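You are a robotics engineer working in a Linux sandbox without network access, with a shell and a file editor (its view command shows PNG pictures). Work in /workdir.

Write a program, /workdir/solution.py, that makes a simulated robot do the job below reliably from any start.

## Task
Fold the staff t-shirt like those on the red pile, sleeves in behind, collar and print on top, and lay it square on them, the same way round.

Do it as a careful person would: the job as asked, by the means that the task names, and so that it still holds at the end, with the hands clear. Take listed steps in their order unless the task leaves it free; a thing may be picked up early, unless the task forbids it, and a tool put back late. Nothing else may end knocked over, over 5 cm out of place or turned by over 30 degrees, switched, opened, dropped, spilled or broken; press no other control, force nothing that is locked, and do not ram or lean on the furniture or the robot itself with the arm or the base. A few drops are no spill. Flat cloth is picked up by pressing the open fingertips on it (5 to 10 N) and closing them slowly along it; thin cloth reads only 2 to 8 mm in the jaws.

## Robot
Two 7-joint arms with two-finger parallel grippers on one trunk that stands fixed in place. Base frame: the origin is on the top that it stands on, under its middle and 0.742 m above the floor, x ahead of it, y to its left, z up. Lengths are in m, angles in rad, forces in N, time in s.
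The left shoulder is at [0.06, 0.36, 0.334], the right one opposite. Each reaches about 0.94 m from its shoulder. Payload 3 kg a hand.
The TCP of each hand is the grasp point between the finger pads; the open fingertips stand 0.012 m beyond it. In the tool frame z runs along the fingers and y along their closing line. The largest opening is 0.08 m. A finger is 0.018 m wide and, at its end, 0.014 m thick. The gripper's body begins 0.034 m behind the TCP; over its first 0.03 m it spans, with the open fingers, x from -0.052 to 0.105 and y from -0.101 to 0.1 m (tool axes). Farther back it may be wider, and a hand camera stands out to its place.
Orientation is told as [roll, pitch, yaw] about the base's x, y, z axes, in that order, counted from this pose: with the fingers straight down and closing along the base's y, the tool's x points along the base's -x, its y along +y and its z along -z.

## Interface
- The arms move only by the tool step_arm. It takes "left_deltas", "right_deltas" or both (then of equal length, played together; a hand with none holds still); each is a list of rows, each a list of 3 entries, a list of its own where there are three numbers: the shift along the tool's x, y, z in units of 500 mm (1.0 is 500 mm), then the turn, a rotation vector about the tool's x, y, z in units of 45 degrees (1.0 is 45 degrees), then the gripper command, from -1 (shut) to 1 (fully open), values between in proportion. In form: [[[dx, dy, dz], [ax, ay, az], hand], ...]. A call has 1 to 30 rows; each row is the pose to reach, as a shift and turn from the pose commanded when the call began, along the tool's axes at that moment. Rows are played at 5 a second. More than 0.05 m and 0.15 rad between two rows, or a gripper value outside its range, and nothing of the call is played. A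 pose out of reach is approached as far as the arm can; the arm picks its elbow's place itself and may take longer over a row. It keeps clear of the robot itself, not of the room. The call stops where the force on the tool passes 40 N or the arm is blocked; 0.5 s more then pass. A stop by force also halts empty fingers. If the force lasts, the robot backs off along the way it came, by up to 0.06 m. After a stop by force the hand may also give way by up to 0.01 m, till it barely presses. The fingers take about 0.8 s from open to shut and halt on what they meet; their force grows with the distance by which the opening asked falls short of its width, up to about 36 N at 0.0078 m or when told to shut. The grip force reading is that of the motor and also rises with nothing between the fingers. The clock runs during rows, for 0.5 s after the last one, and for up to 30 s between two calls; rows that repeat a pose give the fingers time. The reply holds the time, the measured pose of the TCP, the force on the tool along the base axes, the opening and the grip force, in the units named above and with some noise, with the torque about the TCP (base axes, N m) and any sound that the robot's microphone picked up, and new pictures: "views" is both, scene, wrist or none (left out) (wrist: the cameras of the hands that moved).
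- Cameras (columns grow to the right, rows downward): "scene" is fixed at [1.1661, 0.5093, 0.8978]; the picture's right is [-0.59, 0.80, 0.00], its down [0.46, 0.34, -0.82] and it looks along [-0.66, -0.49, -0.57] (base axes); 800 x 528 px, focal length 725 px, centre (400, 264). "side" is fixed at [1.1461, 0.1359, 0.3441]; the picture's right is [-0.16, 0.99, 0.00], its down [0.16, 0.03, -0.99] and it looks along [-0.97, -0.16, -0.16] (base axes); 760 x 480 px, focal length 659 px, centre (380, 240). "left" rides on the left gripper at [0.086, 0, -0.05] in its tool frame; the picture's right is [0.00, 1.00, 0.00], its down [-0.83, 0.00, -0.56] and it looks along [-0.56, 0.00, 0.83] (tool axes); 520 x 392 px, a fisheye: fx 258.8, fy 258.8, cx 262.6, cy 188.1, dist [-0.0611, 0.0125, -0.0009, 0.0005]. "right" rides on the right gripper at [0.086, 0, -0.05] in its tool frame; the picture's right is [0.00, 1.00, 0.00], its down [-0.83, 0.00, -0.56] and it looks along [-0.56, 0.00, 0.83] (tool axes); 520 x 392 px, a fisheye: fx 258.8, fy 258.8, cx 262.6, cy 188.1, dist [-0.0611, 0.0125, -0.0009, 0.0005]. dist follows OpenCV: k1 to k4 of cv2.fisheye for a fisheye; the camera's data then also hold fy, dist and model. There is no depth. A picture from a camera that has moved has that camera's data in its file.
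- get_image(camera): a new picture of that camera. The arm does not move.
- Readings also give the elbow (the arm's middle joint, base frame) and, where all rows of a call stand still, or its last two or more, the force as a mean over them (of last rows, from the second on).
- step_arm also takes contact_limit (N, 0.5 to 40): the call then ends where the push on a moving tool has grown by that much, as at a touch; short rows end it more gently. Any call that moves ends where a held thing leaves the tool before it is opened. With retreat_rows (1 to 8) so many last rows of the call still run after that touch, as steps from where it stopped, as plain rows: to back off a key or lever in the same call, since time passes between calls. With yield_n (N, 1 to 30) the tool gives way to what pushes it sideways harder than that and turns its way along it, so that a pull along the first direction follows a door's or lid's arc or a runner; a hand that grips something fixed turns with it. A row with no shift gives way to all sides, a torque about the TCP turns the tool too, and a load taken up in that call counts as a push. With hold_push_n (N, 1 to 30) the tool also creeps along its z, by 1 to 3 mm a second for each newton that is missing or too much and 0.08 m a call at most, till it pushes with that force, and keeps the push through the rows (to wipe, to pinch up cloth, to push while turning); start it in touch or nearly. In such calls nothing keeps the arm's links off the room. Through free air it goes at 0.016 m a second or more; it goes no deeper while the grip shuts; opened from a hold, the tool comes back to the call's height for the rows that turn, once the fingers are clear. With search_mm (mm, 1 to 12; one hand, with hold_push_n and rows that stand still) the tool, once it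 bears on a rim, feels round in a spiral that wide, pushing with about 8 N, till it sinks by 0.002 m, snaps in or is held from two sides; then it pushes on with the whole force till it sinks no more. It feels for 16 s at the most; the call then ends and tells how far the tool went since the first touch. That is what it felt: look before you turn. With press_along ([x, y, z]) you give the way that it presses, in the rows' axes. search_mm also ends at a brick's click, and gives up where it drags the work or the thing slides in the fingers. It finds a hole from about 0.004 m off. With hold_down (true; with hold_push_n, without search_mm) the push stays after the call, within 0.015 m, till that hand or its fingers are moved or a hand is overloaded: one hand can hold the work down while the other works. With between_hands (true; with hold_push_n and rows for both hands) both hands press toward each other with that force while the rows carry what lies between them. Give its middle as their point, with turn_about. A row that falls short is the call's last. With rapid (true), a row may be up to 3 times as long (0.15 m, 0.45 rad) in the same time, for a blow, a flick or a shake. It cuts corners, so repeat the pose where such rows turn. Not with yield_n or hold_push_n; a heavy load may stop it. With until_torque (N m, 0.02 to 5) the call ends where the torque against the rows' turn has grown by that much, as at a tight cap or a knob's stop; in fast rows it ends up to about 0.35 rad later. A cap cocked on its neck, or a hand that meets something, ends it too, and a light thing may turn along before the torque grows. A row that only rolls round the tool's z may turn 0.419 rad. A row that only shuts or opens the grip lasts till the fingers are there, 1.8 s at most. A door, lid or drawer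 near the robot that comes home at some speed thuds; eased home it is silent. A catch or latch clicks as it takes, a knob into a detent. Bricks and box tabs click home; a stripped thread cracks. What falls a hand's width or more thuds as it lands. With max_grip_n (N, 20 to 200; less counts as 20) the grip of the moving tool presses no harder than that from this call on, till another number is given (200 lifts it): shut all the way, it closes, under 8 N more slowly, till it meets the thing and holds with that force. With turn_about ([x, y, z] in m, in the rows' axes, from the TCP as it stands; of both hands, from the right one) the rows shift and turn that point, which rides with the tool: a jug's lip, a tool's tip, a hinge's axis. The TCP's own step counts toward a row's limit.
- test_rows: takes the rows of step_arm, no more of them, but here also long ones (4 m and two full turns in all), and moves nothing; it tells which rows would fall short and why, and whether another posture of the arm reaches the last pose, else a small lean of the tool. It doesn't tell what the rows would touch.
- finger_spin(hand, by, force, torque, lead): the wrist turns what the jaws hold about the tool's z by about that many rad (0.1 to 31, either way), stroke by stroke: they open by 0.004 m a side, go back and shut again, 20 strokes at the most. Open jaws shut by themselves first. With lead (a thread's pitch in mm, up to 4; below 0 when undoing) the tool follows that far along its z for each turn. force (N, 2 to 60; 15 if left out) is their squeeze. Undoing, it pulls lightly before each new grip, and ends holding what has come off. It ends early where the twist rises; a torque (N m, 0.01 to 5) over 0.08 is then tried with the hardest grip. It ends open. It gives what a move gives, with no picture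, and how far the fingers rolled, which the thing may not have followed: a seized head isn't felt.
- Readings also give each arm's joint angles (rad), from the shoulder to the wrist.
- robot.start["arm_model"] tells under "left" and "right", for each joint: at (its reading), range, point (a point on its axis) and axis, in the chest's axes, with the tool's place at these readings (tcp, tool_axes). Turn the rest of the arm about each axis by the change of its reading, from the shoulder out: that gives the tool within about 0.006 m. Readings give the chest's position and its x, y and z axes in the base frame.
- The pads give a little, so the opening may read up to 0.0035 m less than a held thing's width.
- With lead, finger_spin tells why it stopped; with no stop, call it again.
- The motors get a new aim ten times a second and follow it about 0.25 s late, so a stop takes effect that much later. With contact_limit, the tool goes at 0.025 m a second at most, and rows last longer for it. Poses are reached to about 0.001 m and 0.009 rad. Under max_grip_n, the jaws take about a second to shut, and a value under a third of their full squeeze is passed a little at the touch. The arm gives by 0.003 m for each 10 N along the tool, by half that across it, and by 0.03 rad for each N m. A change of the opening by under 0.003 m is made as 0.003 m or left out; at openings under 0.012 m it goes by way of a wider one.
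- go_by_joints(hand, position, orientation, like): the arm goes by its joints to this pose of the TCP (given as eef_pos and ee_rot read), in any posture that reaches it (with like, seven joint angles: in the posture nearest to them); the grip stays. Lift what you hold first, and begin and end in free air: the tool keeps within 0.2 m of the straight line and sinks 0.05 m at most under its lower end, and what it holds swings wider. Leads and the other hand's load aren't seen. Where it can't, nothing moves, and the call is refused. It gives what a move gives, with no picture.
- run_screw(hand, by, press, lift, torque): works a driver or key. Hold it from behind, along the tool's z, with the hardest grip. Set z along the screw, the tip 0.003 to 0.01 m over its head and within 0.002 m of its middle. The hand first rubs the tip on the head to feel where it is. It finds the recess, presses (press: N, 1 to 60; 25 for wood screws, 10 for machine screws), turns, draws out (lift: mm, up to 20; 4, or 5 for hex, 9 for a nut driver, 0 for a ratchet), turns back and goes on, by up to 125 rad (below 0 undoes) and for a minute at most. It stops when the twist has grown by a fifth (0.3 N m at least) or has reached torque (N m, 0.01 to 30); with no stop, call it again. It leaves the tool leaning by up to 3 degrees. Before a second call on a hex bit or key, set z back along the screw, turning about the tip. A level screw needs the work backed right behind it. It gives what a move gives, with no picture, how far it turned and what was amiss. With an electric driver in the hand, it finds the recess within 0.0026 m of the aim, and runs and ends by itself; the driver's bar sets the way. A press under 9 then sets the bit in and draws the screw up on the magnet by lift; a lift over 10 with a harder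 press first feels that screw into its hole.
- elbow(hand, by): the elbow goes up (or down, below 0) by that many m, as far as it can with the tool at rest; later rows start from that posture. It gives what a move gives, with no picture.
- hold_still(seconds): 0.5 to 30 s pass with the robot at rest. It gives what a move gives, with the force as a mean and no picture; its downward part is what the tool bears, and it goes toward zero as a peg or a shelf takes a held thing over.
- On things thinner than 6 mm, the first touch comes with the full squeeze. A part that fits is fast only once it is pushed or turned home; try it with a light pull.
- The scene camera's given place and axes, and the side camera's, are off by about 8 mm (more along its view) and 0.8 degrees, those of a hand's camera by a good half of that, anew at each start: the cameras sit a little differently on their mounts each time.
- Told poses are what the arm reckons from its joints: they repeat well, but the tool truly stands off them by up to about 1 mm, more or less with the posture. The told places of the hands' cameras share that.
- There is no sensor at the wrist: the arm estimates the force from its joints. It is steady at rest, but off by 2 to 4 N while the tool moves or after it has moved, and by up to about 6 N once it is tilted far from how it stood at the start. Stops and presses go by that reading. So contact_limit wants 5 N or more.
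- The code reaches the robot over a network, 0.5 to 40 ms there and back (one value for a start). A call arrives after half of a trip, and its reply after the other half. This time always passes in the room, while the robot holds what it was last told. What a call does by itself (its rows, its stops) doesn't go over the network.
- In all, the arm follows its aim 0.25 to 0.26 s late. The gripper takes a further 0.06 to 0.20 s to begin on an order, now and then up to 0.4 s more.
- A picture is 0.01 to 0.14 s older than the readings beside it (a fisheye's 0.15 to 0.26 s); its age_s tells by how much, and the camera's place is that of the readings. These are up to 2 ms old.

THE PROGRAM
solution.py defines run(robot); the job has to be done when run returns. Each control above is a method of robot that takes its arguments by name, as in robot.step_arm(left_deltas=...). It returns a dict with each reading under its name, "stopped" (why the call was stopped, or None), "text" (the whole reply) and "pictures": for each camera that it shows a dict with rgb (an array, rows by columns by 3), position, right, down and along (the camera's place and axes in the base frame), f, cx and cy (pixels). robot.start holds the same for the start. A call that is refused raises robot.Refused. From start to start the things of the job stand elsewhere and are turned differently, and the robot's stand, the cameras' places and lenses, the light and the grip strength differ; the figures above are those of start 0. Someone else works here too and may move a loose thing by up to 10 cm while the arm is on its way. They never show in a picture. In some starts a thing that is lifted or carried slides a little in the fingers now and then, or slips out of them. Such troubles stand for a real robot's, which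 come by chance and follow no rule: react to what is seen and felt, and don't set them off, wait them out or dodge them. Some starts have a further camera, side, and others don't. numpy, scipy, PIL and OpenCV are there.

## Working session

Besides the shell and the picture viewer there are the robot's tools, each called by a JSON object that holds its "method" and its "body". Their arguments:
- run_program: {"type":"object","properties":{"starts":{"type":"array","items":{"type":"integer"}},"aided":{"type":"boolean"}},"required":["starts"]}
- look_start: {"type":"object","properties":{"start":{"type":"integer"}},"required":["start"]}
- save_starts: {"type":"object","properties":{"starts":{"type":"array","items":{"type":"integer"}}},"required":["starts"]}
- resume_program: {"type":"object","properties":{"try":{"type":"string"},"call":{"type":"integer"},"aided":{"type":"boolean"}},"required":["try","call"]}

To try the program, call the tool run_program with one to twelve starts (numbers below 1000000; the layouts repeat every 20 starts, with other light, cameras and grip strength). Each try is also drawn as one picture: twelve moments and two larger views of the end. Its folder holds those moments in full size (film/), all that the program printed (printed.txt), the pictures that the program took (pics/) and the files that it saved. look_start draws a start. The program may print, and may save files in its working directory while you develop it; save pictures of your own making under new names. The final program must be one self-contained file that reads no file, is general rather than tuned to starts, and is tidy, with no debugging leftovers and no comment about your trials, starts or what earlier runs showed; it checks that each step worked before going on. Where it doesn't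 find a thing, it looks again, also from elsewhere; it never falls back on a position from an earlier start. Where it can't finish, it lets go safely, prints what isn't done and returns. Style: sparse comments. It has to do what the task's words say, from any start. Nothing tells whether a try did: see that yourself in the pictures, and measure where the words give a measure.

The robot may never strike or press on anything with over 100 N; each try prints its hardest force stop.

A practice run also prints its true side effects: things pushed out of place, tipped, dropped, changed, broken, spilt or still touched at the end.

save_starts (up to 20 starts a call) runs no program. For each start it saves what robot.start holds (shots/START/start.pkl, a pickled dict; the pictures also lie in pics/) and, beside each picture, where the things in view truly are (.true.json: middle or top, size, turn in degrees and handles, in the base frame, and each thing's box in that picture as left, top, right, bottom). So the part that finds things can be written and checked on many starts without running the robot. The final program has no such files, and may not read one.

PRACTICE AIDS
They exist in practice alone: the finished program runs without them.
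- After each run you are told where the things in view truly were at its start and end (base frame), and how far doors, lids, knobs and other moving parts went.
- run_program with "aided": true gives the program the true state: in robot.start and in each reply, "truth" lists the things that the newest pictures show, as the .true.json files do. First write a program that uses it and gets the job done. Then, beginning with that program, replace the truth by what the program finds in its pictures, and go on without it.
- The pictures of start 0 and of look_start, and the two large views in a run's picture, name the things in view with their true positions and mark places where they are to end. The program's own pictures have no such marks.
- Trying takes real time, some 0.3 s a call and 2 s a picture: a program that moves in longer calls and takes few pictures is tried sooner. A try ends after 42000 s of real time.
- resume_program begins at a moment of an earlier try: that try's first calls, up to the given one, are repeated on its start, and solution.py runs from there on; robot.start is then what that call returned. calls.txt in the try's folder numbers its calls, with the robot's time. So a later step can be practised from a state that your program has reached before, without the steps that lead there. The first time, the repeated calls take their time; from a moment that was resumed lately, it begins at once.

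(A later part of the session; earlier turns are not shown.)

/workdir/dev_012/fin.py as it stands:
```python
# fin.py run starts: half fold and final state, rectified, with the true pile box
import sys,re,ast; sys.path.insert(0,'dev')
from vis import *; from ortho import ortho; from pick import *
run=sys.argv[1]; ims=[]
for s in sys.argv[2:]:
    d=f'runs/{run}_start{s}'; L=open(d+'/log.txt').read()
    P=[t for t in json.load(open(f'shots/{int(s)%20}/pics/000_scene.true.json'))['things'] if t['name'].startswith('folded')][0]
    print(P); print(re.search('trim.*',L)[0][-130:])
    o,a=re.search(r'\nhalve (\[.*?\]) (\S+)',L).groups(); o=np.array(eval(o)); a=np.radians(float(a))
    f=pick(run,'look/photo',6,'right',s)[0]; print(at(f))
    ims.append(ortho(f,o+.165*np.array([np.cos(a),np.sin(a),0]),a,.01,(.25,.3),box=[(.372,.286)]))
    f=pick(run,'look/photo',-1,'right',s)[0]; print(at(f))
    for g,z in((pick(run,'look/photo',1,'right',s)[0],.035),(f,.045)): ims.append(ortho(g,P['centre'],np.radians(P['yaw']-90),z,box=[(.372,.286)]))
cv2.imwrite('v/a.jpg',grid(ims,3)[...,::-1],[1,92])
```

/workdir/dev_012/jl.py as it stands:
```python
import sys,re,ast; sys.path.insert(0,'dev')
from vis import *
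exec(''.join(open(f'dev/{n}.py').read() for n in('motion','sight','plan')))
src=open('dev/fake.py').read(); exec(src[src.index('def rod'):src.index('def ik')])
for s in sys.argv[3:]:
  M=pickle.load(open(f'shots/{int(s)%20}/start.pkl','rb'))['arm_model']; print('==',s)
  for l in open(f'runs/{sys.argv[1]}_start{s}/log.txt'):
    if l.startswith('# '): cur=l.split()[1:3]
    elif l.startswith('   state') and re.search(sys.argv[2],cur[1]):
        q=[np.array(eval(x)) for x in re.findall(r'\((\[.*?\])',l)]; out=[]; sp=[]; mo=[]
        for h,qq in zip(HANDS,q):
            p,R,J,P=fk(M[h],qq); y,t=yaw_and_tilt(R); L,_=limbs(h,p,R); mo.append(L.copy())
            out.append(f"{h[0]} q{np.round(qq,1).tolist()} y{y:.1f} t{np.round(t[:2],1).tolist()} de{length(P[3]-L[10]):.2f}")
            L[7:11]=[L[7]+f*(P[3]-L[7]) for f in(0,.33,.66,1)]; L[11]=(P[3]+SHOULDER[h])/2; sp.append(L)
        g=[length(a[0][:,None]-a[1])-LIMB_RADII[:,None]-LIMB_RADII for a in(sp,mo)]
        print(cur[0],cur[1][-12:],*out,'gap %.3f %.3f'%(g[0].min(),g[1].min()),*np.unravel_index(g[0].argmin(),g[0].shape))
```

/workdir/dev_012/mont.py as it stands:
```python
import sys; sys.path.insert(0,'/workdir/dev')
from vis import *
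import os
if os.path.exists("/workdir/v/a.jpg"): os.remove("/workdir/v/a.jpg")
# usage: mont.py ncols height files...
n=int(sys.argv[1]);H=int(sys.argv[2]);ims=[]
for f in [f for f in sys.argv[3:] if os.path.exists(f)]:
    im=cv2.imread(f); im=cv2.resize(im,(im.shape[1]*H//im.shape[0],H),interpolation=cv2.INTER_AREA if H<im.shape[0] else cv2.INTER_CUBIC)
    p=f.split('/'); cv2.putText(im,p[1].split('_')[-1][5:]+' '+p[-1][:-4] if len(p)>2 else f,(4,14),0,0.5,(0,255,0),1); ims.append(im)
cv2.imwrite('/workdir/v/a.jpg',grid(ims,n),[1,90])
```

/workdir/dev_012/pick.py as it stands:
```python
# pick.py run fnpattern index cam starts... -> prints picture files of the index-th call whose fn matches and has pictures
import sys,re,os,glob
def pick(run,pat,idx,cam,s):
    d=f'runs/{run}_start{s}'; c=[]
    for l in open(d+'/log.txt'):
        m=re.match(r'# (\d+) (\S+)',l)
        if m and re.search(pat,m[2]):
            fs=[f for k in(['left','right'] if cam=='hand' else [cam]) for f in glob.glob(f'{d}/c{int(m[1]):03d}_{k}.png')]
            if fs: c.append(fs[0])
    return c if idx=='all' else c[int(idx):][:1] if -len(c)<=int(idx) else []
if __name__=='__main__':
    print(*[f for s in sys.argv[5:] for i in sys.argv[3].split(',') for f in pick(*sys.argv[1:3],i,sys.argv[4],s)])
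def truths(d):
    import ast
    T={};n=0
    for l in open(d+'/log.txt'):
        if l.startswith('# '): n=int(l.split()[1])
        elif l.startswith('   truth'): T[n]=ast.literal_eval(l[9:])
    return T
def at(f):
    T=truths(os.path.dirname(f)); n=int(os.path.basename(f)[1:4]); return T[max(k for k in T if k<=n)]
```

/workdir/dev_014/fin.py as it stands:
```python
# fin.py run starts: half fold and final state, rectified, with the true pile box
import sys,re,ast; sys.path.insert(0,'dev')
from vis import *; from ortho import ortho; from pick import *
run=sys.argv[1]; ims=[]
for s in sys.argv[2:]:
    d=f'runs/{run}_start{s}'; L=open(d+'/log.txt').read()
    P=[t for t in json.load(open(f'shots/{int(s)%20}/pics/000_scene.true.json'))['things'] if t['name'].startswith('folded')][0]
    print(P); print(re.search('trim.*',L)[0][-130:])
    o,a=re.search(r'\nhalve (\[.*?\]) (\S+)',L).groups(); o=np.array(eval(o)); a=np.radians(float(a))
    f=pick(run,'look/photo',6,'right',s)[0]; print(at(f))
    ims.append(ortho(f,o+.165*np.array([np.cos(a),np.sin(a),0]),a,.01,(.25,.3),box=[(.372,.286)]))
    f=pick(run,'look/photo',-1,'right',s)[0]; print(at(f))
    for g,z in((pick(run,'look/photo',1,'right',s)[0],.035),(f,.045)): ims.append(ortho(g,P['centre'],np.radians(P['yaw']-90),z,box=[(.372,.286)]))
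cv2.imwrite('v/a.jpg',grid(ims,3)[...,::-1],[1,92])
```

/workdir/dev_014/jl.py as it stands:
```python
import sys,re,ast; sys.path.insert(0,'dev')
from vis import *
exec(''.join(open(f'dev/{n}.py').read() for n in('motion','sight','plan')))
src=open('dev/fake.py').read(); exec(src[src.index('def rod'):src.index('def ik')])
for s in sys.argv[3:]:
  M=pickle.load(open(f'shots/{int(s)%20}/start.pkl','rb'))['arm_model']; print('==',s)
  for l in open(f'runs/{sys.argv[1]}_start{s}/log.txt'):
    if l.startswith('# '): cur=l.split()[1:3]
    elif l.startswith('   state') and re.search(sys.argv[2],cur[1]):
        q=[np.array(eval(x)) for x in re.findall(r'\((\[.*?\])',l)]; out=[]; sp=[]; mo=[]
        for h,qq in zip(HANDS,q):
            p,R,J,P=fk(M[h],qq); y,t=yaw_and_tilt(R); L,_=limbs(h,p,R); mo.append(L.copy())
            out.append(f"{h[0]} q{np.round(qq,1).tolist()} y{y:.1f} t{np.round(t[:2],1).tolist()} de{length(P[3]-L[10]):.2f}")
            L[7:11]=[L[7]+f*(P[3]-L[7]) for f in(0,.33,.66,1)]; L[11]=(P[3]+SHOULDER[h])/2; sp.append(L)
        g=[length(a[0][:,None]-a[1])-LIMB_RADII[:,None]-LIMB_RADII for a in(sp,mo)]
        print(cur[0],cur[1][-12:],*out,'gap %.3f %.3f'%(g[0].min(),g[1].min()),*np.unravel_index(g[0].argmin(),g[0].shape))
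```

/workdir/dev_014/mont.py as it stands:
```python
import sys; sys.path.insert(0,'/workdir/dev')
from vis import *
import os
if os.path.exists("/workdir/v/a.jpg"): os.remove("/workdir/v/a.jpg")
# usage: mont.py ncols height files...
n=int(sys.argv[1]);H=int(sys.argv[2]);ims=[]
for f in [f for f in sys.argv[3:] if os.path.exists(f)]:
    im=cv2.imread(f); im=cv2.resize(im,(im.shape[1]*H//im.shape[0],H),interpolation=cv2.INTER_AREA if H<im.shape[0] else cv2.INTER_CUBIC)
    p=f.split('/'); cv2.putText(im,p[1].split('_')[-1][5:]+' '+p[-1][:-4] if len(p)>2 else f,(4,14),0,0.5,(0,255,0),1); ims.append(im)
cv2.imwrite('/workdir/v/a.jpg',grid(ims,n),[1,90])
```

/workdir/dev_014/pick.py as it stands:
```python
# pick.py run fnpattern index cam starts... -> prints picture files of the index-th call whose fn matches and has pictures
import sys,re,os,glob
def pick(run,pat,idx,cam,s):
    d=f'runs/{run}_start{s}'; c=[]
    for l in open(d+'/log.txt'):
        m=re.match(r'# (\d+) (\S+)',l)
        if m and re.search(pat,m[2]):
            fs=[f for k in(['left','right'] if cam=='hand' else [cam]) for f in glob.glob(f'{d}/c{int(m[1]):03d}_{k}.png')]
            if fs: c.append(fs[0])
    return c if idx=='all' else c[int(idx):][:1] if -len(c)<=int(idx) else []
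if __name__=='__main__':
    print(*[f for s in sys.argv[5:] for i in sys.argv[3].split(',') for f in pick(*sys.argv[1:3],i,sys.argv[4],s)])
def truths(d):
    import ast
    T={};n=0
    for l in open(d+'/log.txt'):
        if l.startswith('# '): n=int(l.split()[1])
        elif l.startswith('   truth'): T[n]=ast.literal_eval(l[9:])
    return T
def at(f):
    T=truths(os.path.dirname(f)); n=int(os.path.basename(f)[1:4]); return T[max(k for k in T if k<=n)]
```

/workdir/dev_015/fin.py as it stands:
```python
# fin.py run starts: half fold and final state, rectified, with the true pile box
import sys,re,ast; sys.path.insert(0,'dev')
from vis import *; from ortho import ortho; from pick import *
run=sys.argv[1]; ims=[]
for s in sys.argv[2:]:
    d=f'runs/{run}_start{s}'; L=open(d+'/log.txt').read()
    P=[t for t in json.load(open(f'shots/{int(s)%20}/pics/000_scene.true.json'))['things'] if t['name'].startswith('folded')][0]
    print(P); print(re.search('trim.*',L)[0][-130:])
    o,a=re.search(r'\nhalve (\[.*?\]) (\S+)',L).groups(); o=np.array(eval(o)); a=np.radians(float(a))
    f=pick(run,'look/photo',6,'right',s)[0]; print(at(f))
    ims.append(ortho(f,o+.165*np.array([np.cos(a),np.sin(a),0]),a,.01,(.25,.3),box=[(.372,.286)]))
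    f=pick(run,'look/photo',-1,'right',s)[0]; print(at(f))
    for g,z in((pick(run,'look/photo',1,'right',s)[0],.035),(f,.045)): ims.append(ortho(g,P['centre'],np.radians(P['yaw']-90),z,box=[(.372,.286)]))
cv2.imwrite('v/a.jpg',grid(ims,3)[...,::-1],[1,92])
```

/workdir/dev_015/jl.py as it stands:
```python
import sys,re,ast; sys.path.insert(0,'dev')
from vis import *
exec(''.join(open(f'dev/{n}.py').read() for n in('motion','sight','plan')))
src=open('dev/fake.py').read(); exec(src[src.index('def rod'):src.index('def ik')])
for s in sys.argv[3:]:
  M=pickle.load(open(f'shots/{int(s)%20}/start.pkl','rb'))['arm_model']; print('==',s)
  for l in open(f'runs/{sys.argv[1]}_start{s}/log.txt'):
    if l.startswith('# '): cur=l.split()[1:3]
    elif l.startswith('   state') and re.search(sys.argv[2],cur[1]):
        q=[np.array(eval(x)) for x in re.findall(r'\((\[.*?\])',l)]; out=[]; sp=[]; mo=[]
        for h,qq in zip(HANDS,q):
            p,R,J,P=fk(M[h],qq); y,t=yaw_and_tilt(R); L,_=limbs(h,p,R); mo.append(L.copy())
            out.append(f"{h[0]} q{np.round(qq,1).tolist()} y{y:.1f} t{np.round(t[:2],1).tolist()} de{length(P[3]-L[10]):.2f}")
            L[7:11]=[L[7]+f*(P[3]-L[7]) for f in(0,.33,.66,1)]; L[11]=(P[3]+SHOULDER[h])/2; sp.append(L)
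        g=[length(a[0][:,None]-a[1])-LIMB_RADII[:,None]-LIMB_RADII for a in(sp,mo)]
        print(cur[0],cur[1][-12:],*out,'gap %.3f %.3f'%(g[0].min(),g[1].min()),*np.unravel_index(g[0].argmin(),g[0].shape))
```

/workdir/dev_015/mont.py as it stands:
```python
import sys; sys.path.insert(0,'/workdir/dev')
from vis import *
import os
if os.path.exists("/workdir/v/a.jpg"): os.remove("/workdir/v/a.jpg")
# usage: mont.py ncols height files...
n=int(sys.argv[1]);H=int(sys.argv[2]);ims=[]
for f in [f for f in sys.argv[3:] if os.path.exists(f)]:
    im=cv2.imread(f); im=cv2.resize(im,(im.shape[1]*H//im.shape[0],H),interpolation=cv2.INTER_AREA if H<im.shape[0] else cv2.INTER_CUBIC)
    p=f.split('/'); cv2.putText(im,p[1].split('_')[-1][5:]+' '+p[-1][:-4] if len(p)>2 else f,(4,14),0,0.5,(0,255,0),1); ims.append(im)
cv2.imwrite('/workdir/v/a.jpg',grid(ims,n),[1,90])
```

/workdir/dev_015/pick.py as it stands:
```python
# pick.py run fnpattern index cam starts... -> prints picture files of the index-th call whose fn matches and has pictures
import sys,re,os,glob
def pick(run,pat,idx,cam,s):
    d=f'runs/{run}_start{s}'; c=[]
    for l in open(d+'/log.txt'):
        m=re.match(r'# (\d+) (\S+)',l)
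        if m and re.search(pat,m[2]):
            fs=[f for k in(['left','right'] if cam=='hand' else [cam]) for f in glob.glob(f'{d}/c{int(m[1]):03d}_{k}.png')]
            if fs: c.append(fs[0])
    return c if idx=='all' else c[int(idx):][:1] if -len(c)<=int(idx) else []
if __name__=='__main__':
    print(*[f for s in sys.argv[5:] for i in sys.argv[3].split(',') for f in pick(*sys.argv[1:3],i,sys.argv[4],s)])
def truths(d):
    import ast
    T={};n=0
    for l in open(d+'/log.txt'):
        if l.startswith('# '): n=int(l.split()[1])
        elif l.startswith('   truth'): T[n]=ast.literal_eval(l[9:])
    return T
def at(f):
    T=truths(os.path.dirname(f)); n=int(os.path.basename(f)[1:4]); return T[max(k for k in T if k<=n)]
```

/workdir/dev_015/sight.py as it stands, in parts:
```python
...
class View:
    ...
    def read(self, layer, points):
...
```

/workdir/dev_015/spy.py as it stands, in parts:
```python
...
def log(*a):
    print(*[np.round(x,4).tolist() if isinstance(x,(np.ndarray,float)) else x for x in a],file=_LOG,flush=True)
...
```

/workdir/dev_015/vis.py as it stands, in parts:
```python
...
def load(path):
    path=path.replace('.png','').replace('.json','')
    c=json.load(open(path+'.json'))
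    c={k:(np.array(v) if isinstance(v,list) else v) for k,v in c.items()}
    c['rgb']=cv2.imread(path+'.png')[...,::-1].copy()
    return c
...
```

View /workdir/v/a.jpg

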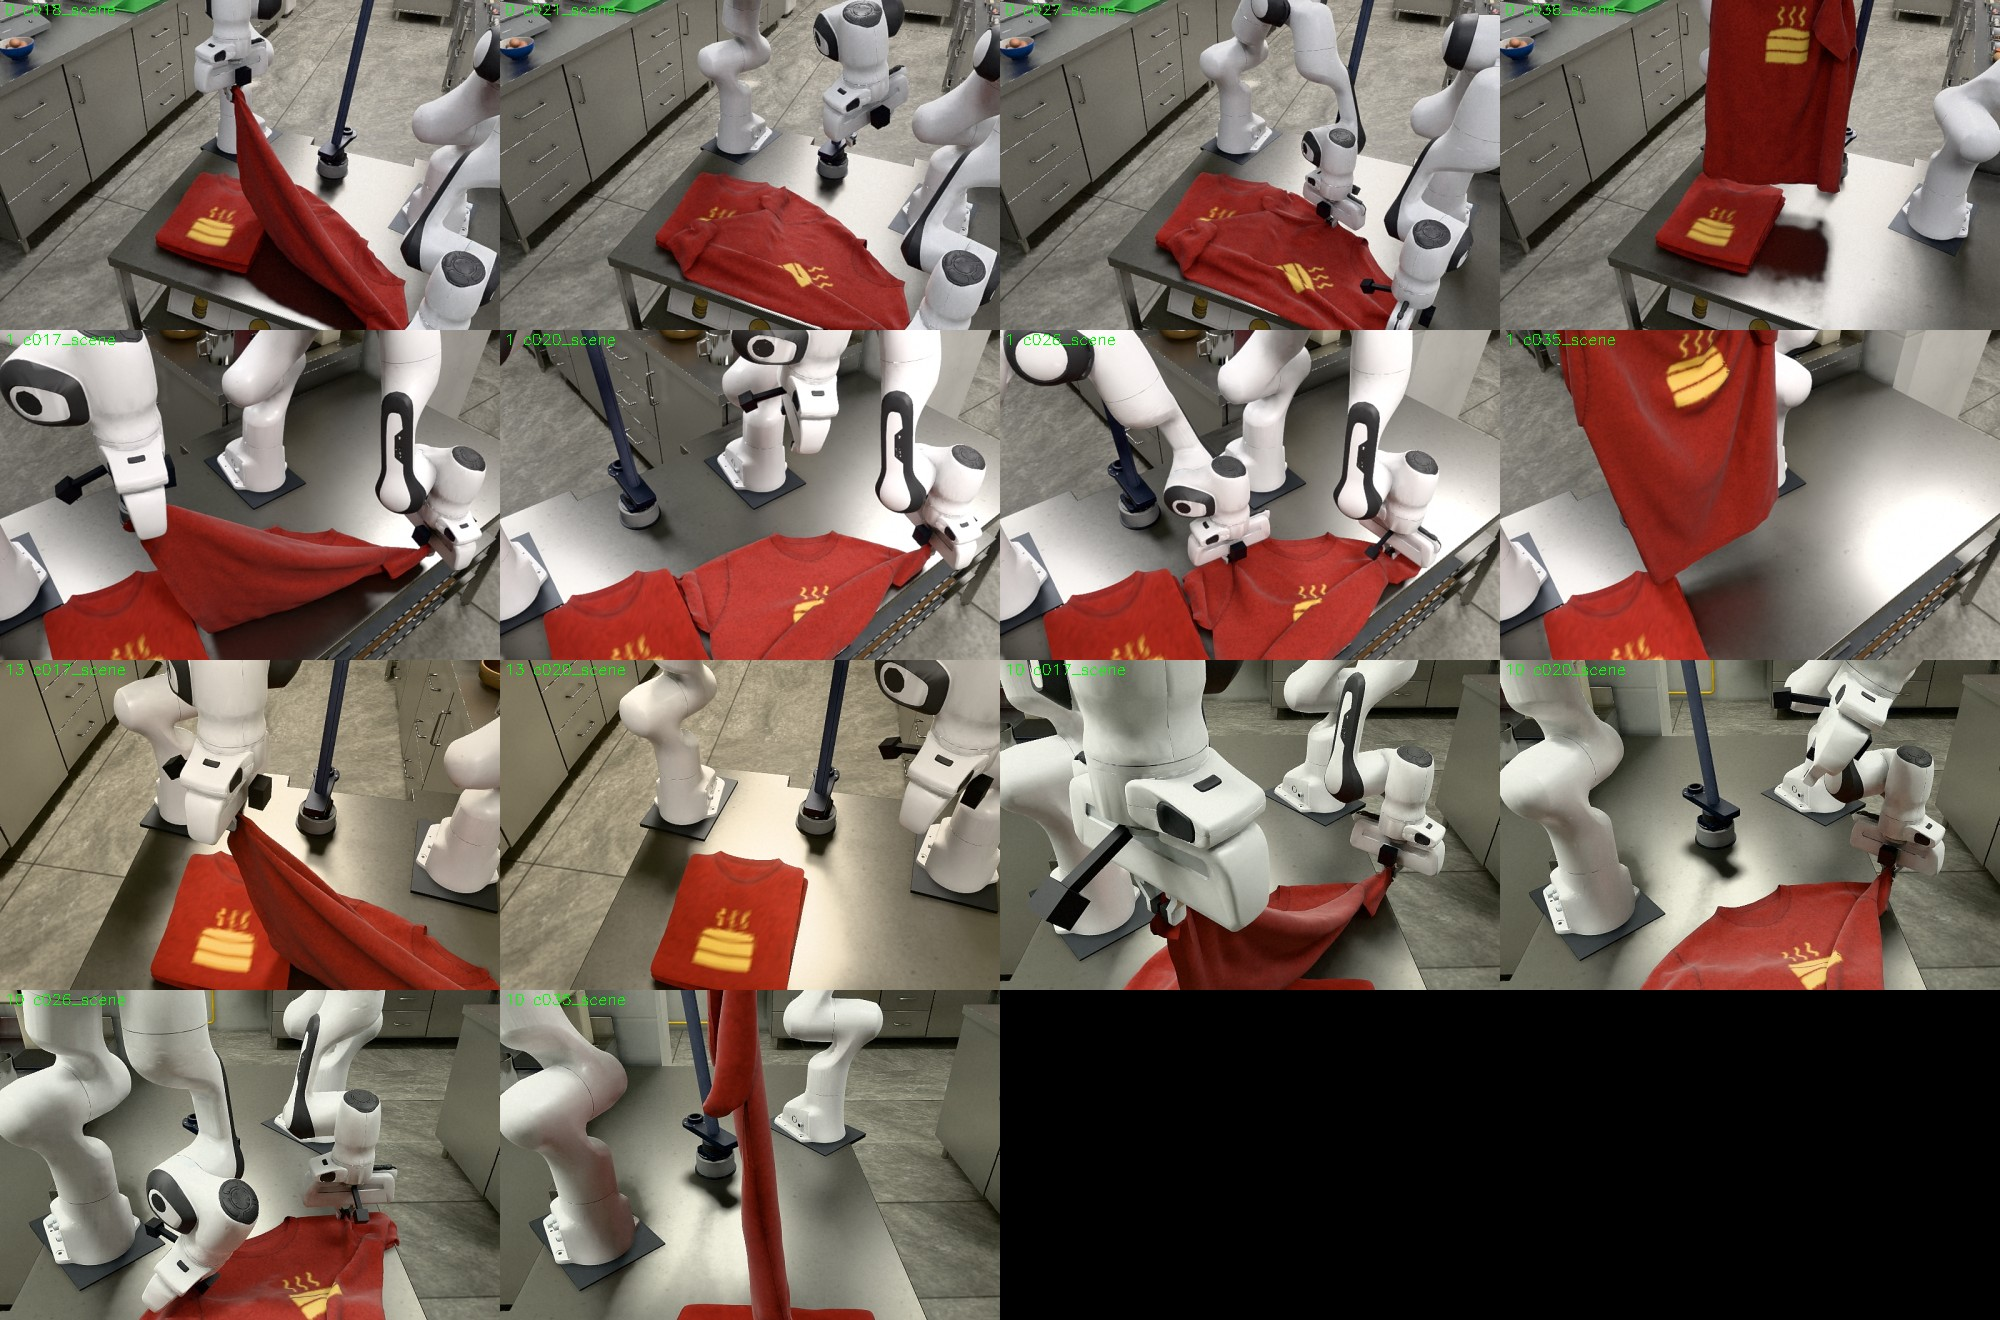

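```bash
cd /workdir && python3 dev/jl.py 015 'take_shoulders|halve' 0 | cut -c1-200 | sed -n '6,9p'; python3 dev/fin.py 015 10 7 18 17 >/dev/null; python3 - <<'E'
import cv2,numpy as np
im=cv2.imread('/workdir/v/a.jpg'); h=im.shape[0]//2
cv2.imwrite('/workdir/v/a.jpg',cv2.resize(np.hstack([im[:h],im[h:]]),None,fx=.56,fy=.56,interpolation=cv2.INTER_AREA),[1,93])
E
```

```text
26 ulders/pinch l q[-0.3, 0.4, 0.1, 2.7, -0.4, 0.1, 1.8] y-4.7 t[0.0, -0.0] de0.03 r q[1.4, 0.5, -0.2, 2.3, 0.2, 0.3, 1.3] y-0.2 t[0.0, -0.0] de0.03 gap 0.151 0.151 7 2
27 ulders/pinch l q[-0.3, 0.4, 0.1, 2.7, -0.4, 0.1, 1.8] y-4.7 t[0.0, -0.0] de0.03 r q[1.4, 0.5, -0.1, 2.3, 0.2, 0.3, 1.3] y-0.2 t[0.0, -0.0] de0.03 gap 0.150 0.150 7 2
28 halve l q[1.0, -0.5, -0.0, 1.6, -0.0, 2.1, -1.8] y-2.7 t[-0.0, 0.0] de0.01 r q[1.4, -0.4, -0.6, 1.4, -0.3, 2.1, 0.3] y0.4 t[0.0, -0.0] de0.08 gap 0.098 0.098 2 2
29 halve l q[1.0, -0.4, -0.0, 1.5, -0.0, 2.0, -1.8] y-2.7 t[-0.0, 0.0] de0.01 r q[1.4, -0.6, -0.6, 1.6, -0.1, 1.8, 0.4] y0.4 t[0.3, 0.1] de0.13 gap 0.084 0.084 2 2
```

View /workdir/v/a.jpg

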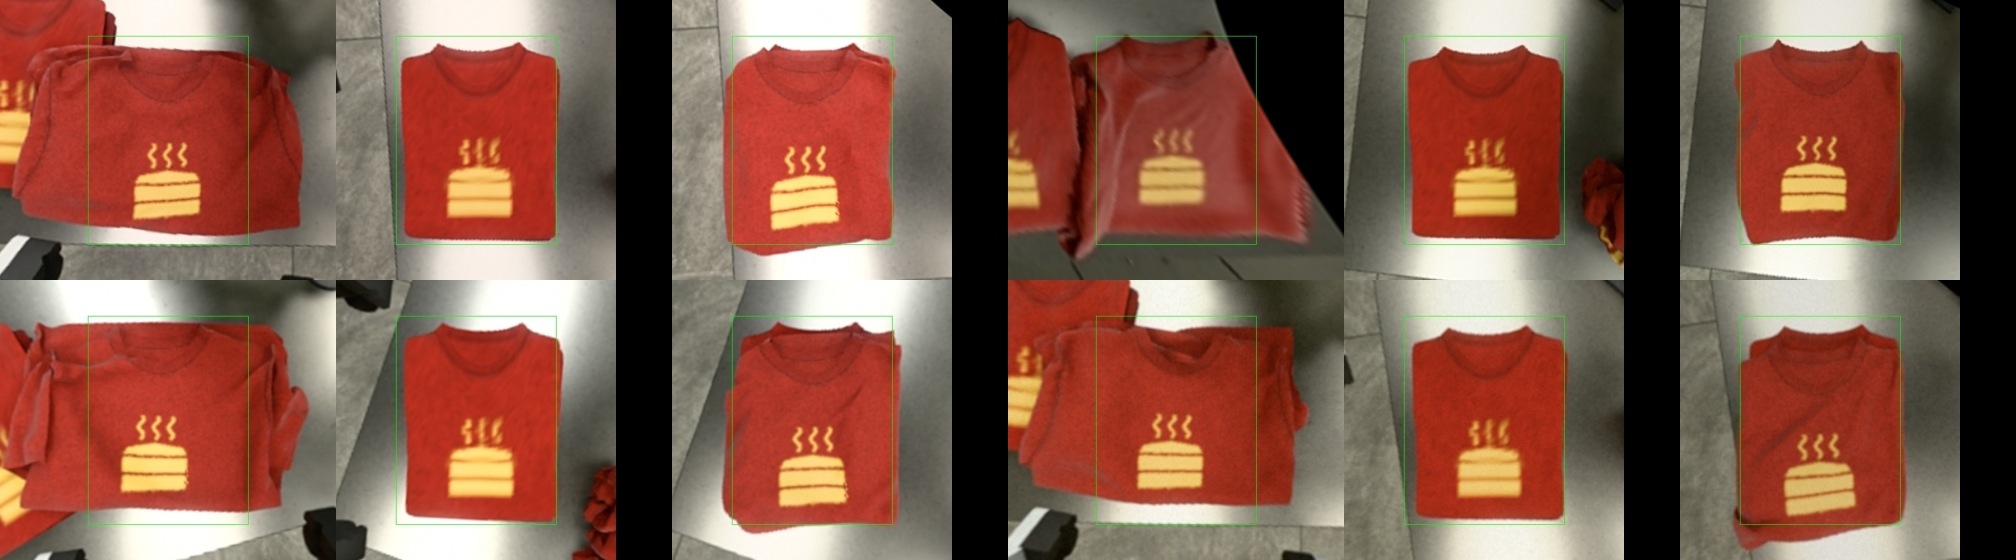

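```bash
cd /workdir && cat > dev/st.py <<'E'
# st.py run fnregex starts: hands and truth keypoints (cm) in the halving frame, or the pile's for lay_on_pile
import sys,re,ast,json,numpy as np
run=sys.argv[1]
def loc(p,o,a):
    d=np.array(p[:2])-o[:2]; return '('+','.join('%.1f'%(100*x) for x in [d@[np.cos(a),np.sin(a)],d@[-np.sin(a),np.cos(a)],p[2]])+')'
for s in sys.argv[3:]:
    L=open(f'runs/{run}_start{s}/log.txt').read().split('\n'); o=None; cur=None; print('==',s,*[l for l in L if re.match(r'\d+ \{',l)]); tag=''
    P=[t for t in json.load(open(f'shots/{int(s)%20}/pics/000_scene.true.json'))['things'] if t['name'].startswith('folded')][0]
    for l in L:
        m=re.match(r'halve (\[.*?\]) (\S+)',l)
        if m: o=np.array(eval(m[1])); a=np.radians(float(m[2]))
        if l.startswith('test'): tag=l[5:]
        if l.startswith('# '): cur=l
        if l.startswith('   truth') and cur and o is not None and re.search(sys.argv[2],cur.split()[2]):
            t=ast.literal_eval(l[9:]); f=(np.array(P['centre']),np.radians(P['yaw']-90)) if 'lay_on' in cur else (o,a)
            print(cur.split()[1],tag,*[h+loc(eval(p),*f) for h,p in re.findall(r'([lr])(\[.*?\]) w',cur)],*[n+loc(c,*f) for n,c in zip(('H0','H1','S2','S3','N'),t['own_corners']+[t['neck']])]); tag=''
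E
python3 dev/st.py 015 'halve' 10 7 17 18 2 4
```

```text
== 10 10 {'d': 0.145, 'p': 0, 'o': 0.05, 'beta': 1.25, 'ro': 0.05}
27  l(12.0,17.9,68.7) r(11.9,-17.8,68.6) H0(16.9,-23.7,9.4) H1(17.5,21.0,8.5) S2(10.7,18.7,53.1) S3(11.5,-15.6,53.4) N(10.5,0.4,60.8)
28 (0, -0.02) l(12.0,15.9,68.7) r(12.0,-15.8,68.6) H0(15.4,-24.1,9.6) H1(17.3,20.8,8.5) S2(10.8,16.7,53.1) S3(12.2,-14.1,53.2) N(11.3,0.4,57.9)
29 (0, -0.01) l(12.1,16.9,68.7) r(12.0,-16.8,68.6) H0(15.6,-24.0,9.4) H1(16.8,21.4,8.5) S2(10.8,17.5,53.1) S3(12.3,-14.8,53.2) N(10.9,0.5,59.2)
30 (0, 0) l(12.0,17.9,68.7) r(11.9,-17.8,68.6) H0(16.1,-23.8,9.3) H1(16.7,21.6,8.5) S2(10.7,18.4,53.1) S3(12.0,-15.5,53.3) N(10.3,0.4,60.8)
31 (0, 0.01) l(12.0,19.0,68.7) r(12.0,-18.8,68.6) H0(17.0,-23.6,9.2) H1(17.3,21.4,8.4) S2(10.7,19.6,53.1) S3(11.8,-16.4,53.3) N(9.2,0.2,63.2)
32 (0, 0, 0.44) l(12.1,18.0,68.6) r(12.0,-17.7,68.6) H0(16.7,-24.1,9.3) H1(18.2,20.5,8.4) S2(11.2,18.7,53.0) S3(11.7,-15.9,53.1) N(7.8,0.3,61.3)
33 (0, 0, -0.44) l(12.1,18.0,68.6) r(11.9,-17.8,68.6) H0(16.4,-23.2,8.9) H1(15.3,22.5,8.3) S2(10.5,18.1,53.1) S3(11.3,-16.7,52.9) N(10.4,0.4,61.7)
34 (0.45, 0) l(12.1,18.0,68.6) r(12.0,-17.9,68.6) H0(17.6,-23.9,8.6) H1(14.5,21.8,7.5) S2(9.1,20.0,53.3) S3(10.5,-18.2,52.7) N(8.0,0.0,61.7)
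35  l(1.5,18.0,66.7) r(1.4,-17.8,66.6) H0(9.9,-22.7,7.0) H1(7.9,22.7,6.5) S2(0.8,18.6,51.0) S3(0.7,-17.7,50.7) N(-1.2,0.3,58.8)
36  l(37.6,17.9,30.0) r(37.5,-17.8,30.2) H0(6.0,-22.9,4.2) H1(5.8,21.1,1.0) S2(35.5,18.5,14.7) S3(36.0,-17.3,14.6) N(34.7,0.2,22.6)
37  l(6.1,17.9,2.0) r(6.1,-17.9,6.9) H0(5.7,-22.8,3.7) H1(5.4,20.7,0.9) S2(17.5,20.8,2.1) S3(20.8,-17.5,4.1) N(3.3,-0.1,0.4)
38  l(6.1,17.9,2.0) r(6.1,-17.9,6.9) H0(5.7,-22.8,3.7) H1(5.4,21.5,0.7) S2(17.7,20.9,2.0) S3(20.9,-17.6,4.1) N(3.3,-0.1,0.4)
== 7 7 {'d': 0.145, 'p': 0, 'o': 0.04, 'beta': 1.25, 'ro': 0.05}
26  l(12.2,18.5,68.9) r(11.9,-18.3,68.9) H0(14.1,-23.3,8.2) H1(8.7,19.8,6.9) S2(13.9,23.9,53.2) S3(17.4,-19.9,52.2) N(8.7,-0.6,61.7)
27 (0, -0.02) l(12.3,16.5,68.9) r(11.9,-16.4,68.9) H0(11.3,-21.6,8.4) H1(9.7,19.6,6.9) S2(13.5,22.2,53.4) S3(17.7,-18.2,52.3) N(9.0,-0.4,58.3)
28 (0, -0.01) l(12.2,17.4,68.9) r(12.0,-17.3,68.9) H0(11.4,-22.1,8.4) H1(10.4,19.8,6.8) S2(13.1,23.4,53.4) S3(17.7,-19.0,52.3) N(8.8,-0.6,59.8)
29 (0, 0) l(12.2,18.5,68.9) r(11.9,-18.3,68.9) H0(11.7,-22.5,8.4) H1(11.1,20.2,6.8) S2(13.1,24.3,53.4) S3(17.6,-19.9,52.3) N(8.4,-0.7,61.8)
30 (0, 0.01) l(12.2,19.4,68.8) r(12.0,-19.3,68.9) H0(12.7,-22.8,8.3) H1(12.5,20.5,6.8) S2(13.2,25.3,53.3) S3(17.4,-20.7,52.2) N(8.0,-0.8,65.2)
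31 (0, 0, 0.44) l(12.2,18.5,68.9) r(12.0,-18.2,68.9) H0(12.2,-22.5,8.3) H1(11.8,20.7,6.7) S2(15.8,23.4,53.5) S3(17.8,-18.4,52.2) N(6.8,-0.8,63.4)
32 (0, 0, -0.44) l(12.3,18.4,68.9) r(11.9,-18.3,68.9) H0(12.1,-22.5,8.1) H1(11.1,20.3,6.7) S2(11.3,24.1,53.2) S3(16.8,-20.9,52.0) N(9.3,-0.7,62.2)
33 (0.45, 0) l(12.2,18.4,68.9) r(11.9,-18.3,68.9) H0(12.3,-22.8,7.6) H1(8.7,20.4,6.5) S2(9.6,23.9,53.5) S3(15.8,-21.6,51.6) N(7.0,-0.8,62.5)
34  l(1.5,18.4,66.9) r(1.4,-18.4,66.9) H0(3.8,-22.3,6.0) H1(2.7,20.4,4.6) S2(3.6,23.6,51.3) S3(7.5,-19.9,50.2) N(-2.1,-0.6,59.6)
35  l(37.7,18.4,30.4) r(37.5,-18.3,30.4) H0(1.1,-22.8,1.0) H1(4.2,20.0,0.5) S2(39.7,23.3,14.6) S3(41.2,-19.8,13.4) N(33.9,-0.7,23.3)
36  l(6.2,18.3,2.3) r(6.0,-18.4,7.0) H0(1.1,-22.9,0.9) H1(3.7,19.6,-0.1) S2(13.2,24.4,-0.2) S3(21.2,-20.8,7.7) N(2.5,-1.5,0.4)
37  l(6.2,18.3,2.3) r(6.0,-18.4,7.0) H0(1.0,-22.9,0.9) H1(3.8,19.8,-0.1) S2(13.2,24.4,-0.2) S3(21.3,-20.6,7.6) N(2.5,-1.5,0.4)
== 17 17 {'d': 0.145, 'p': 0.4, 'o': 0.05, 'beta': 1.25, 'ro': 0.05}
29  l(12.3,17.7,68.3) r(12.1,-17.8,68.1) H0(21.4,-23.7,9.3) H1(10.7,19.2,7.5) S2(13.8,24.2,53.0) S3(9.5,-18.8,53.4) N(8.1,0.6,60.4)
30 (0, -0.02) l(12.2,15.8,68.3) r(12.2,-15.9,68.1) H0(19.2,-23.0,9.3) H1(9.8,18.2,7.6) S2(13.5,21.8,52.8) S3(9.8,-17.0,53.4) N(8.3,0.8,57.5)
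31 (0, -0.01) l(12.2,16.6,68.2) r(12.1,-16.7,68.1) H0(19.4,-23.3,9.2) H1(10.6,18.9,7.5) S2(13.5,23.2,52.9) S3(9.7,-17.8,53.4) N(8.2,0.7,58.7)
32 (0, 0) l(12.2,17.7,68.2) r(12.1,-17.7,68.1) H0(19.2,-23.7,9.1) H1(11.5,19.7,7.4) S2(13.6,24.4,53.0) S3(9.6,-18.8,53.4) N(8.1,0.6,60.4)
33 (0, 0.01) l(12.2,18.7,68.2) r(12.1,-18.7,68.1) H0(19.2,-23.8,9.1) H1(12.9,20.4,7.4) S2(13.7,25.3,53.0) S3(9.7,-19.7,53.5) N(7.4,0.6,62.9)
34 (0, 0, 0.44) l(12.2,17.7,68.2) r(12.2,-17.8,68.1) H0(20.4,-23.1,9.3) H1(11.4,19.4,7.3) S2(16.5,22.8,53.0) S3(10.2,-19.8,53.5) N(7.1,-0.1,62.0)
35 (0, 0, -0.44) l(12.2,17.7,68.2) r(12.1,-17.9,68.1) H0(18.1,-23.9,8.8) H1(11.8,20.5,7.3) S2(11.6,23.7,52.8) S3(9.1,-17.3,53.5) N(9.7,1.1,59.5)
36 (0.45, 0) l(12.3,17.7,68.3) r(12.1,-17.7,68.1) H0(18.8,-24.0,8.6) H1(10.0,19.2,6.8) S2(9.5,23.9,53.1) S3(9.4,-20.7,53.6) N(6.6,0.3,61.4)
37  l(1.6,17.7,66.3) r(1.6,-17.7,66.2) H0(10.8,-23.7,6.6) H1(2.8,20.2,4.7) S2(-0.7,23.4,50.8) S3(-0.3,-20.2,50.9) N(-4.2,0.5,59.3)
38  l(37.6,17.9,29.6) r(37.6,-17.8,29.6) H0(5.4,-24.0,3.6) H1(0.7,20.2,0.3) S2(38.1,22.1,13.7) S3(34.1,-19.4,15.6) N(33.8,0.6,21.7)
39  l(6.2,17.7,1.7) r(6.2,-17.8,6.4) H0(4.7,-23.7,3.3) H1(0.4,20.3,0.4) S2(16.2,22.6,0.3) S3(19.1,-19.9,3.6) N(4.3,-0.0,0.3)
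40  l(6.2,17.7,1.7) r(6.2,-17.8,6.4) H0(4.7,-23.7,3.3) H1(0.4,20.6,0.1) S2(16.4,22.6,0.3) S3(19.1,-19.9,3.6) N(4.3,-0.0,0.1)
== 18 18 {'d': 0.125, 'p': 0.4, 'o': 0.04, 'beta': 1.25, 'ro': 0.05}
26  l(12.3,16.8,69.2) r(12.0,-16.5,69.1) H0(24.4,-16.7,8.8) H1(10.7,19.8,8.6) S2(11.8,22.8,51.4) S3(10.0,-17.4,51.3) N(7.8,0.6,64.5)
27 (0, -0.02) l(12.2,14.9,69.1) r(12.0,-14.6,69.2) H0(22.3,-14.8,8.4) H1(11.6,19.1,8.6) S2(11.7,20.9,51.4) S3(9.6,-14.6,51.3) N(7.8,0.7,60.4)
28 (0, -0.01) l(12.2,15.8,69.1) r(12.1,-15.5,69.2) H0(22.8,-15.9,8.5) H1(12.1,19.8,8.5) S2(11.7,21.7,51.3) S3(9.7,-16.1,51.5) N(7.8,0.5,62.3)
29 (0, 0) l(12.3,16.8,69.1) r(12.0,-16.5,69.1) H0(22.2,-18.1,8.3) H1(12.3,20.5,8.5) S2(12.0,22.5,51.2) S3(10.3,-17.0,51.2) N(7.8,0.6,64.4)
30 (0, 0.01) l(12.2,17.8,69.0) r(12.1,-17.5,69.2) H0(21.2,-17.1,8.3) H1(13.2,21.0,8.5) S2(12.1,23.5,51.1) S3(10.4,-19.4,51.3) N(7.7,0.7,66.6)
31 (0, 0, 0.44) l(12.2,16.7,69.1) r(12.1,-16.6,69.1) H0(21.9,-14.8,8.2) H1(13.1,21.1,8.5) S2(13.9,22.5,51.4) S3(10.2,-18.0,51.3) N(6.8,0.6,66.3)
32 (0, 0, -0.44) l(12.2,16.7,69.1) r(12.1,-16.5,69.1) H0(20.8,-17.7,8.2) H1(12.1,21.2,8.5) S2(9.6,22.0,51.2) S3(9.6,-17.3,51.2) N(8.7,0.9,65.0)
33 (0.45, 0) l(12.2,16.9,69.1) r(12.0,-16.5,69.1) H0(21.9,-18.3,7.8) H1(11.3,20.6,7.7) S2(6.2,21.2,51.5) S3(8.7,-16.9,51.1) N(7.2,0.6,64.9)
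34  l(1.6,16.8,67.1) r(1.4,-16.5,67.1) H0(14.2,-19.8,6.0) H1(5.7,22.0,5.9) S2(-2.9,21.8,49.2) S3(-2.6,-15.3,49.0) N(-3.7,0.6,63.0)
35  l(37.6,16.7,30.6) r(37.6,-16.5,30.7) H0(5.1,-16.3,1.2) H1(4.0,23.3,-0.4) S2(38.6,23.2,12.8) S3(34.1,-17.6,13.5) N(33.7,0.6,24.9)
36  l(5.2,16.6,1.8) r(5.2,-16.5,6.5) H0(5.0,-16.6,1.2) H1(3.5,23.7,-0.4) S2(19.8,23.1,0.5) S3(20.9,-15.6,2.4) N(0.7,0.0,-0.5)
37  l(5.2,16.6,1.6) r(5.2,-16.5,6.4) H0(4.9,-16.6,0.7) H1(3.5,23.7,-0.4) S2(19.8,23.1,0.5) S3(21.0,-15.6,2.3) N(0.4,0.2,-0.4)
== 2 2 {'d': 0.125, 'p': 0, 'o': 0.05, 'beta': 1.25, 'ro': 0.05}
27  l(12.2,16.1,69.5) r(12.1,-16.2,69.6) H0(23.8,-19.0,9.6) H1(10.4,20.4,9.1) S2(12.8,14.2,52.0) S3(9.8,-14.7,52.3) N(10.1,-0.4,62.7)
28 (0, -0.02) l(12.2,14.1,69.6) r(12.1,-14.2,69.6) H0(21.4,-15.0,9.4) H1(14.1,20.6,9.0) S2(11.7,13.3,51.9) S3(8.9,-12.7,52.6) N(9.8,0.1,59.6)
29 (0, -0.01) l(12.2,15.2,69.6) r(12.1,-15.2,69.6) H0(21.6,-15.0,9.3) H1(14.7,21.5,9.1) S2(12.0,14.4,51.9) S3(9.1,-13.7,52.4) N(9.8,-0.1,61.0)
30 (0, 0) l(12.2,16.2,69.5) r(12.1,-16.2,69.6) H0(21.9,-16.7,9.2) H1(14.8,21.9,9.0) S2(12.0,15.2,51.9) S3(9.2,-14.4,52.3) N(10.2,-0.3,62.6)
31 (0, 0.01) l(12.1,17.2,69.6) r(12.1,-17.2,69.6) H0(21.6,-17.4,9.1) H1(15.9,21.8,9.0) S2(11.8,16.1,51.9) S3(9.4,-15.2,52.2) N(9.3,-0.4,65.3)
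32 (0, 0, 0.44) l(12.1,16.2,69.6) r(12.1,-16.2,69.6) H0(21.3,-14.1,9.1) H1(15.8,21.6,9.1) S2(11.7,15.2,51.9) S3(9.0,-15.6,52.2) N(7.8,-0.4,64.0)
33 (0, 0, -0.44) l(12.2,16.2,69.5) r(12.2,-16.1,69.6) H0(21.5,-18.1,9.0) H1(13.6,22.1,8.9) S2(11.8,14.5,52.0) S3(9.5,-13.8,52.2) N(11.0,-0.4,63.5)
34 (0.45, 0) l(12.2,16.3,69.6) r(12.1,-16.2,69.6) H0(19.8,-13.0,8.5) H1(13.6,21.6,8.1) S2(8.3,16.5,52.0) S3(8.6,-16.5,51.8) N(8.5,-0.6,63.4)
35  l(1.6,16.2,67.6) r(1.5,-16.2,67.6) H0(12.3,-13.7,7.1) H1(6.4,22.3,6.9) S2(1.3,15.3,49.8) S3(-1.1,-16.5,50.0) N(-0.8,-0.5,60.6)
36  l(37.6,16.1,31.0) r(37.6,-16.1,31.1) H0(8.5,-11.5,4.0) H1(5.5,21.5,1.1) S2(35.3,14.9,13.7) S3(33.0,-15.7,14.5) N(35.3,-0.4,23.9)
37  l(5.2,16.1,2.2) r(5.2,-16.1,7.0) H0(8.4,-11.4,4.2) H1(4.1,21.4,0.9) S2(17.3,16.8,0.4) S3(23.1,-15.3,4.6) N(3.1,-1.4,1.4)
38  l(5.3,16.1,2.2) r(5.2,-16.1,7.0) H0(8.5,-11.5,4.0) H1(4.2,21.6,0.9) S2(17.3,16.8,0.4) S3(23.1,-15.3,4.6) N(2.9,-1.5,0.6)
== 4 4 {'d': 0.125, 'p': 0, 'o': 0.05, 'beta': 1.25, 'ro': 0.05}
27  l(12.1,16.1,69.5) r(12.1,-16.0,69.3) H0(18.5,-22.1,9.0) H1(17.4,15.1,7.9) S2(10.7,20.2,51.3) S3(10.1,-16.0,51.9) N(10.4,0.6,62.6)
28 (0, -0.02) l(12.1,14.1,69.5) r(12.1,-14.1,69.4) H0(20.2,-13.2,8.8) H1(16.5,18.6,7.9) S2(10.3,17.7,51.2) S3(9.5,-14.8,51.8) N(10.6,0.8,59.2)
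29 (0, -0.01) l(12.0,15.0,69.5) r(12.1,-15.0,69.4) H0(20.2,-13.3,9.1) H1(15.9,18.7,7.8) S2(10.3,18.8,51.3) S3(9.8,-16.5,52.0) N(10.2,0.5,60.9)
30 (0, 0) l(12.1,16.1,69.5) r(12.1,-16.0,69.4) H0(20.8,-14.4,9.1) H1(16.5,19.2,7.9) S2(10.4,19.8,51.3) S3(10.0,-17.3,52.0) N(10.3,0.6,62.8)
31 (0, 0.01) l(12.1,17.1,69.5) r(12.0,-17.0,69.4) H0(20.9,-15.7,9.1) H1(17.5,18.9,7.9) S2(10.8,20.8,51.2) S3(10.0,-17.9,51.9) N(9.5,0.7,65.4)
32 (0, 0, 0.44) l(12.0,16.1,69.5) r(12.2,-16.1,69.4) H0(19.5,-12.7,9.0) H1(16.4,18.5,7.9) S2(11.9,19.8,51.2) S3(10.8,-18.6,52.0) N(7.7,0.5,64.0)
33 (0, 0, -0.44) l(12.1,16.1,69.5) r(12.2,-16.1,69.4) H0(20.8,-18.0,9.0) H1(17.1,19.2,7.9) S2(9.0,19.6,51.3) S3(9.8,-16.9,51.9) N(10.4,0.7,64.4)
34 (0.45, 0) l(12.1,16.1,69.6) r(12.1,-16.0,69.4) H0(20.2,-16.1,8.1) H1(14.2,19.4,7.1) S2(7.4,19.4,51.5) S3(9.5,-18.3,51.0) N(8.3,0.5,63.3)
35  l(1.5,16.1,67.6) r(1.5,-16.1,67.5) H0(10.8,-14.4,7.2) H1(8.0,19.5,6.0) S2(0.2,19.8,49.1) S3(-0.1,-18.1,49.8) N(-0.4,0.6,60.7)
36  l(37.6,16.2,31.0) r(37.6,-16.1,30.9) H0(9.6,-14.9,3.8) H1(7.8,17.6,0.7) S2(37.2,20.8,12.9) S3(32.4,-17.0,14.7) N(35.3,0.8,24.2)
37  l(5.3,16.1,2.1) r(5.3,-16.0,6.8) H0(9.5,-14.8,3.8) H1(6.5,17.0,-0.1) S2(19.3,21.3,0.3) S3(22.5,-17.9,4.5) N(4.2,0.1,1.0)
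38  l(5.3,16.1,2.1) r(5.3,-16.0,6.8) H0(9.5,-14.8,3.8) H1(6.7,16.8,0.0) S2(19.4,21.4,0.3) S3(22.5,-17.9,4.5) N(4.1,-0.3,1.3)
```

```bash
cd /workdir && python3 dev/mont.py 5 265 $(for s in 18 10 7 17; do python3 dev/pick.py 015 'lay_on_pile' all scene $s; python3 dev/pick.py 015 'look/photo' -1 scene $s; done)
```

```text
(no output)
```

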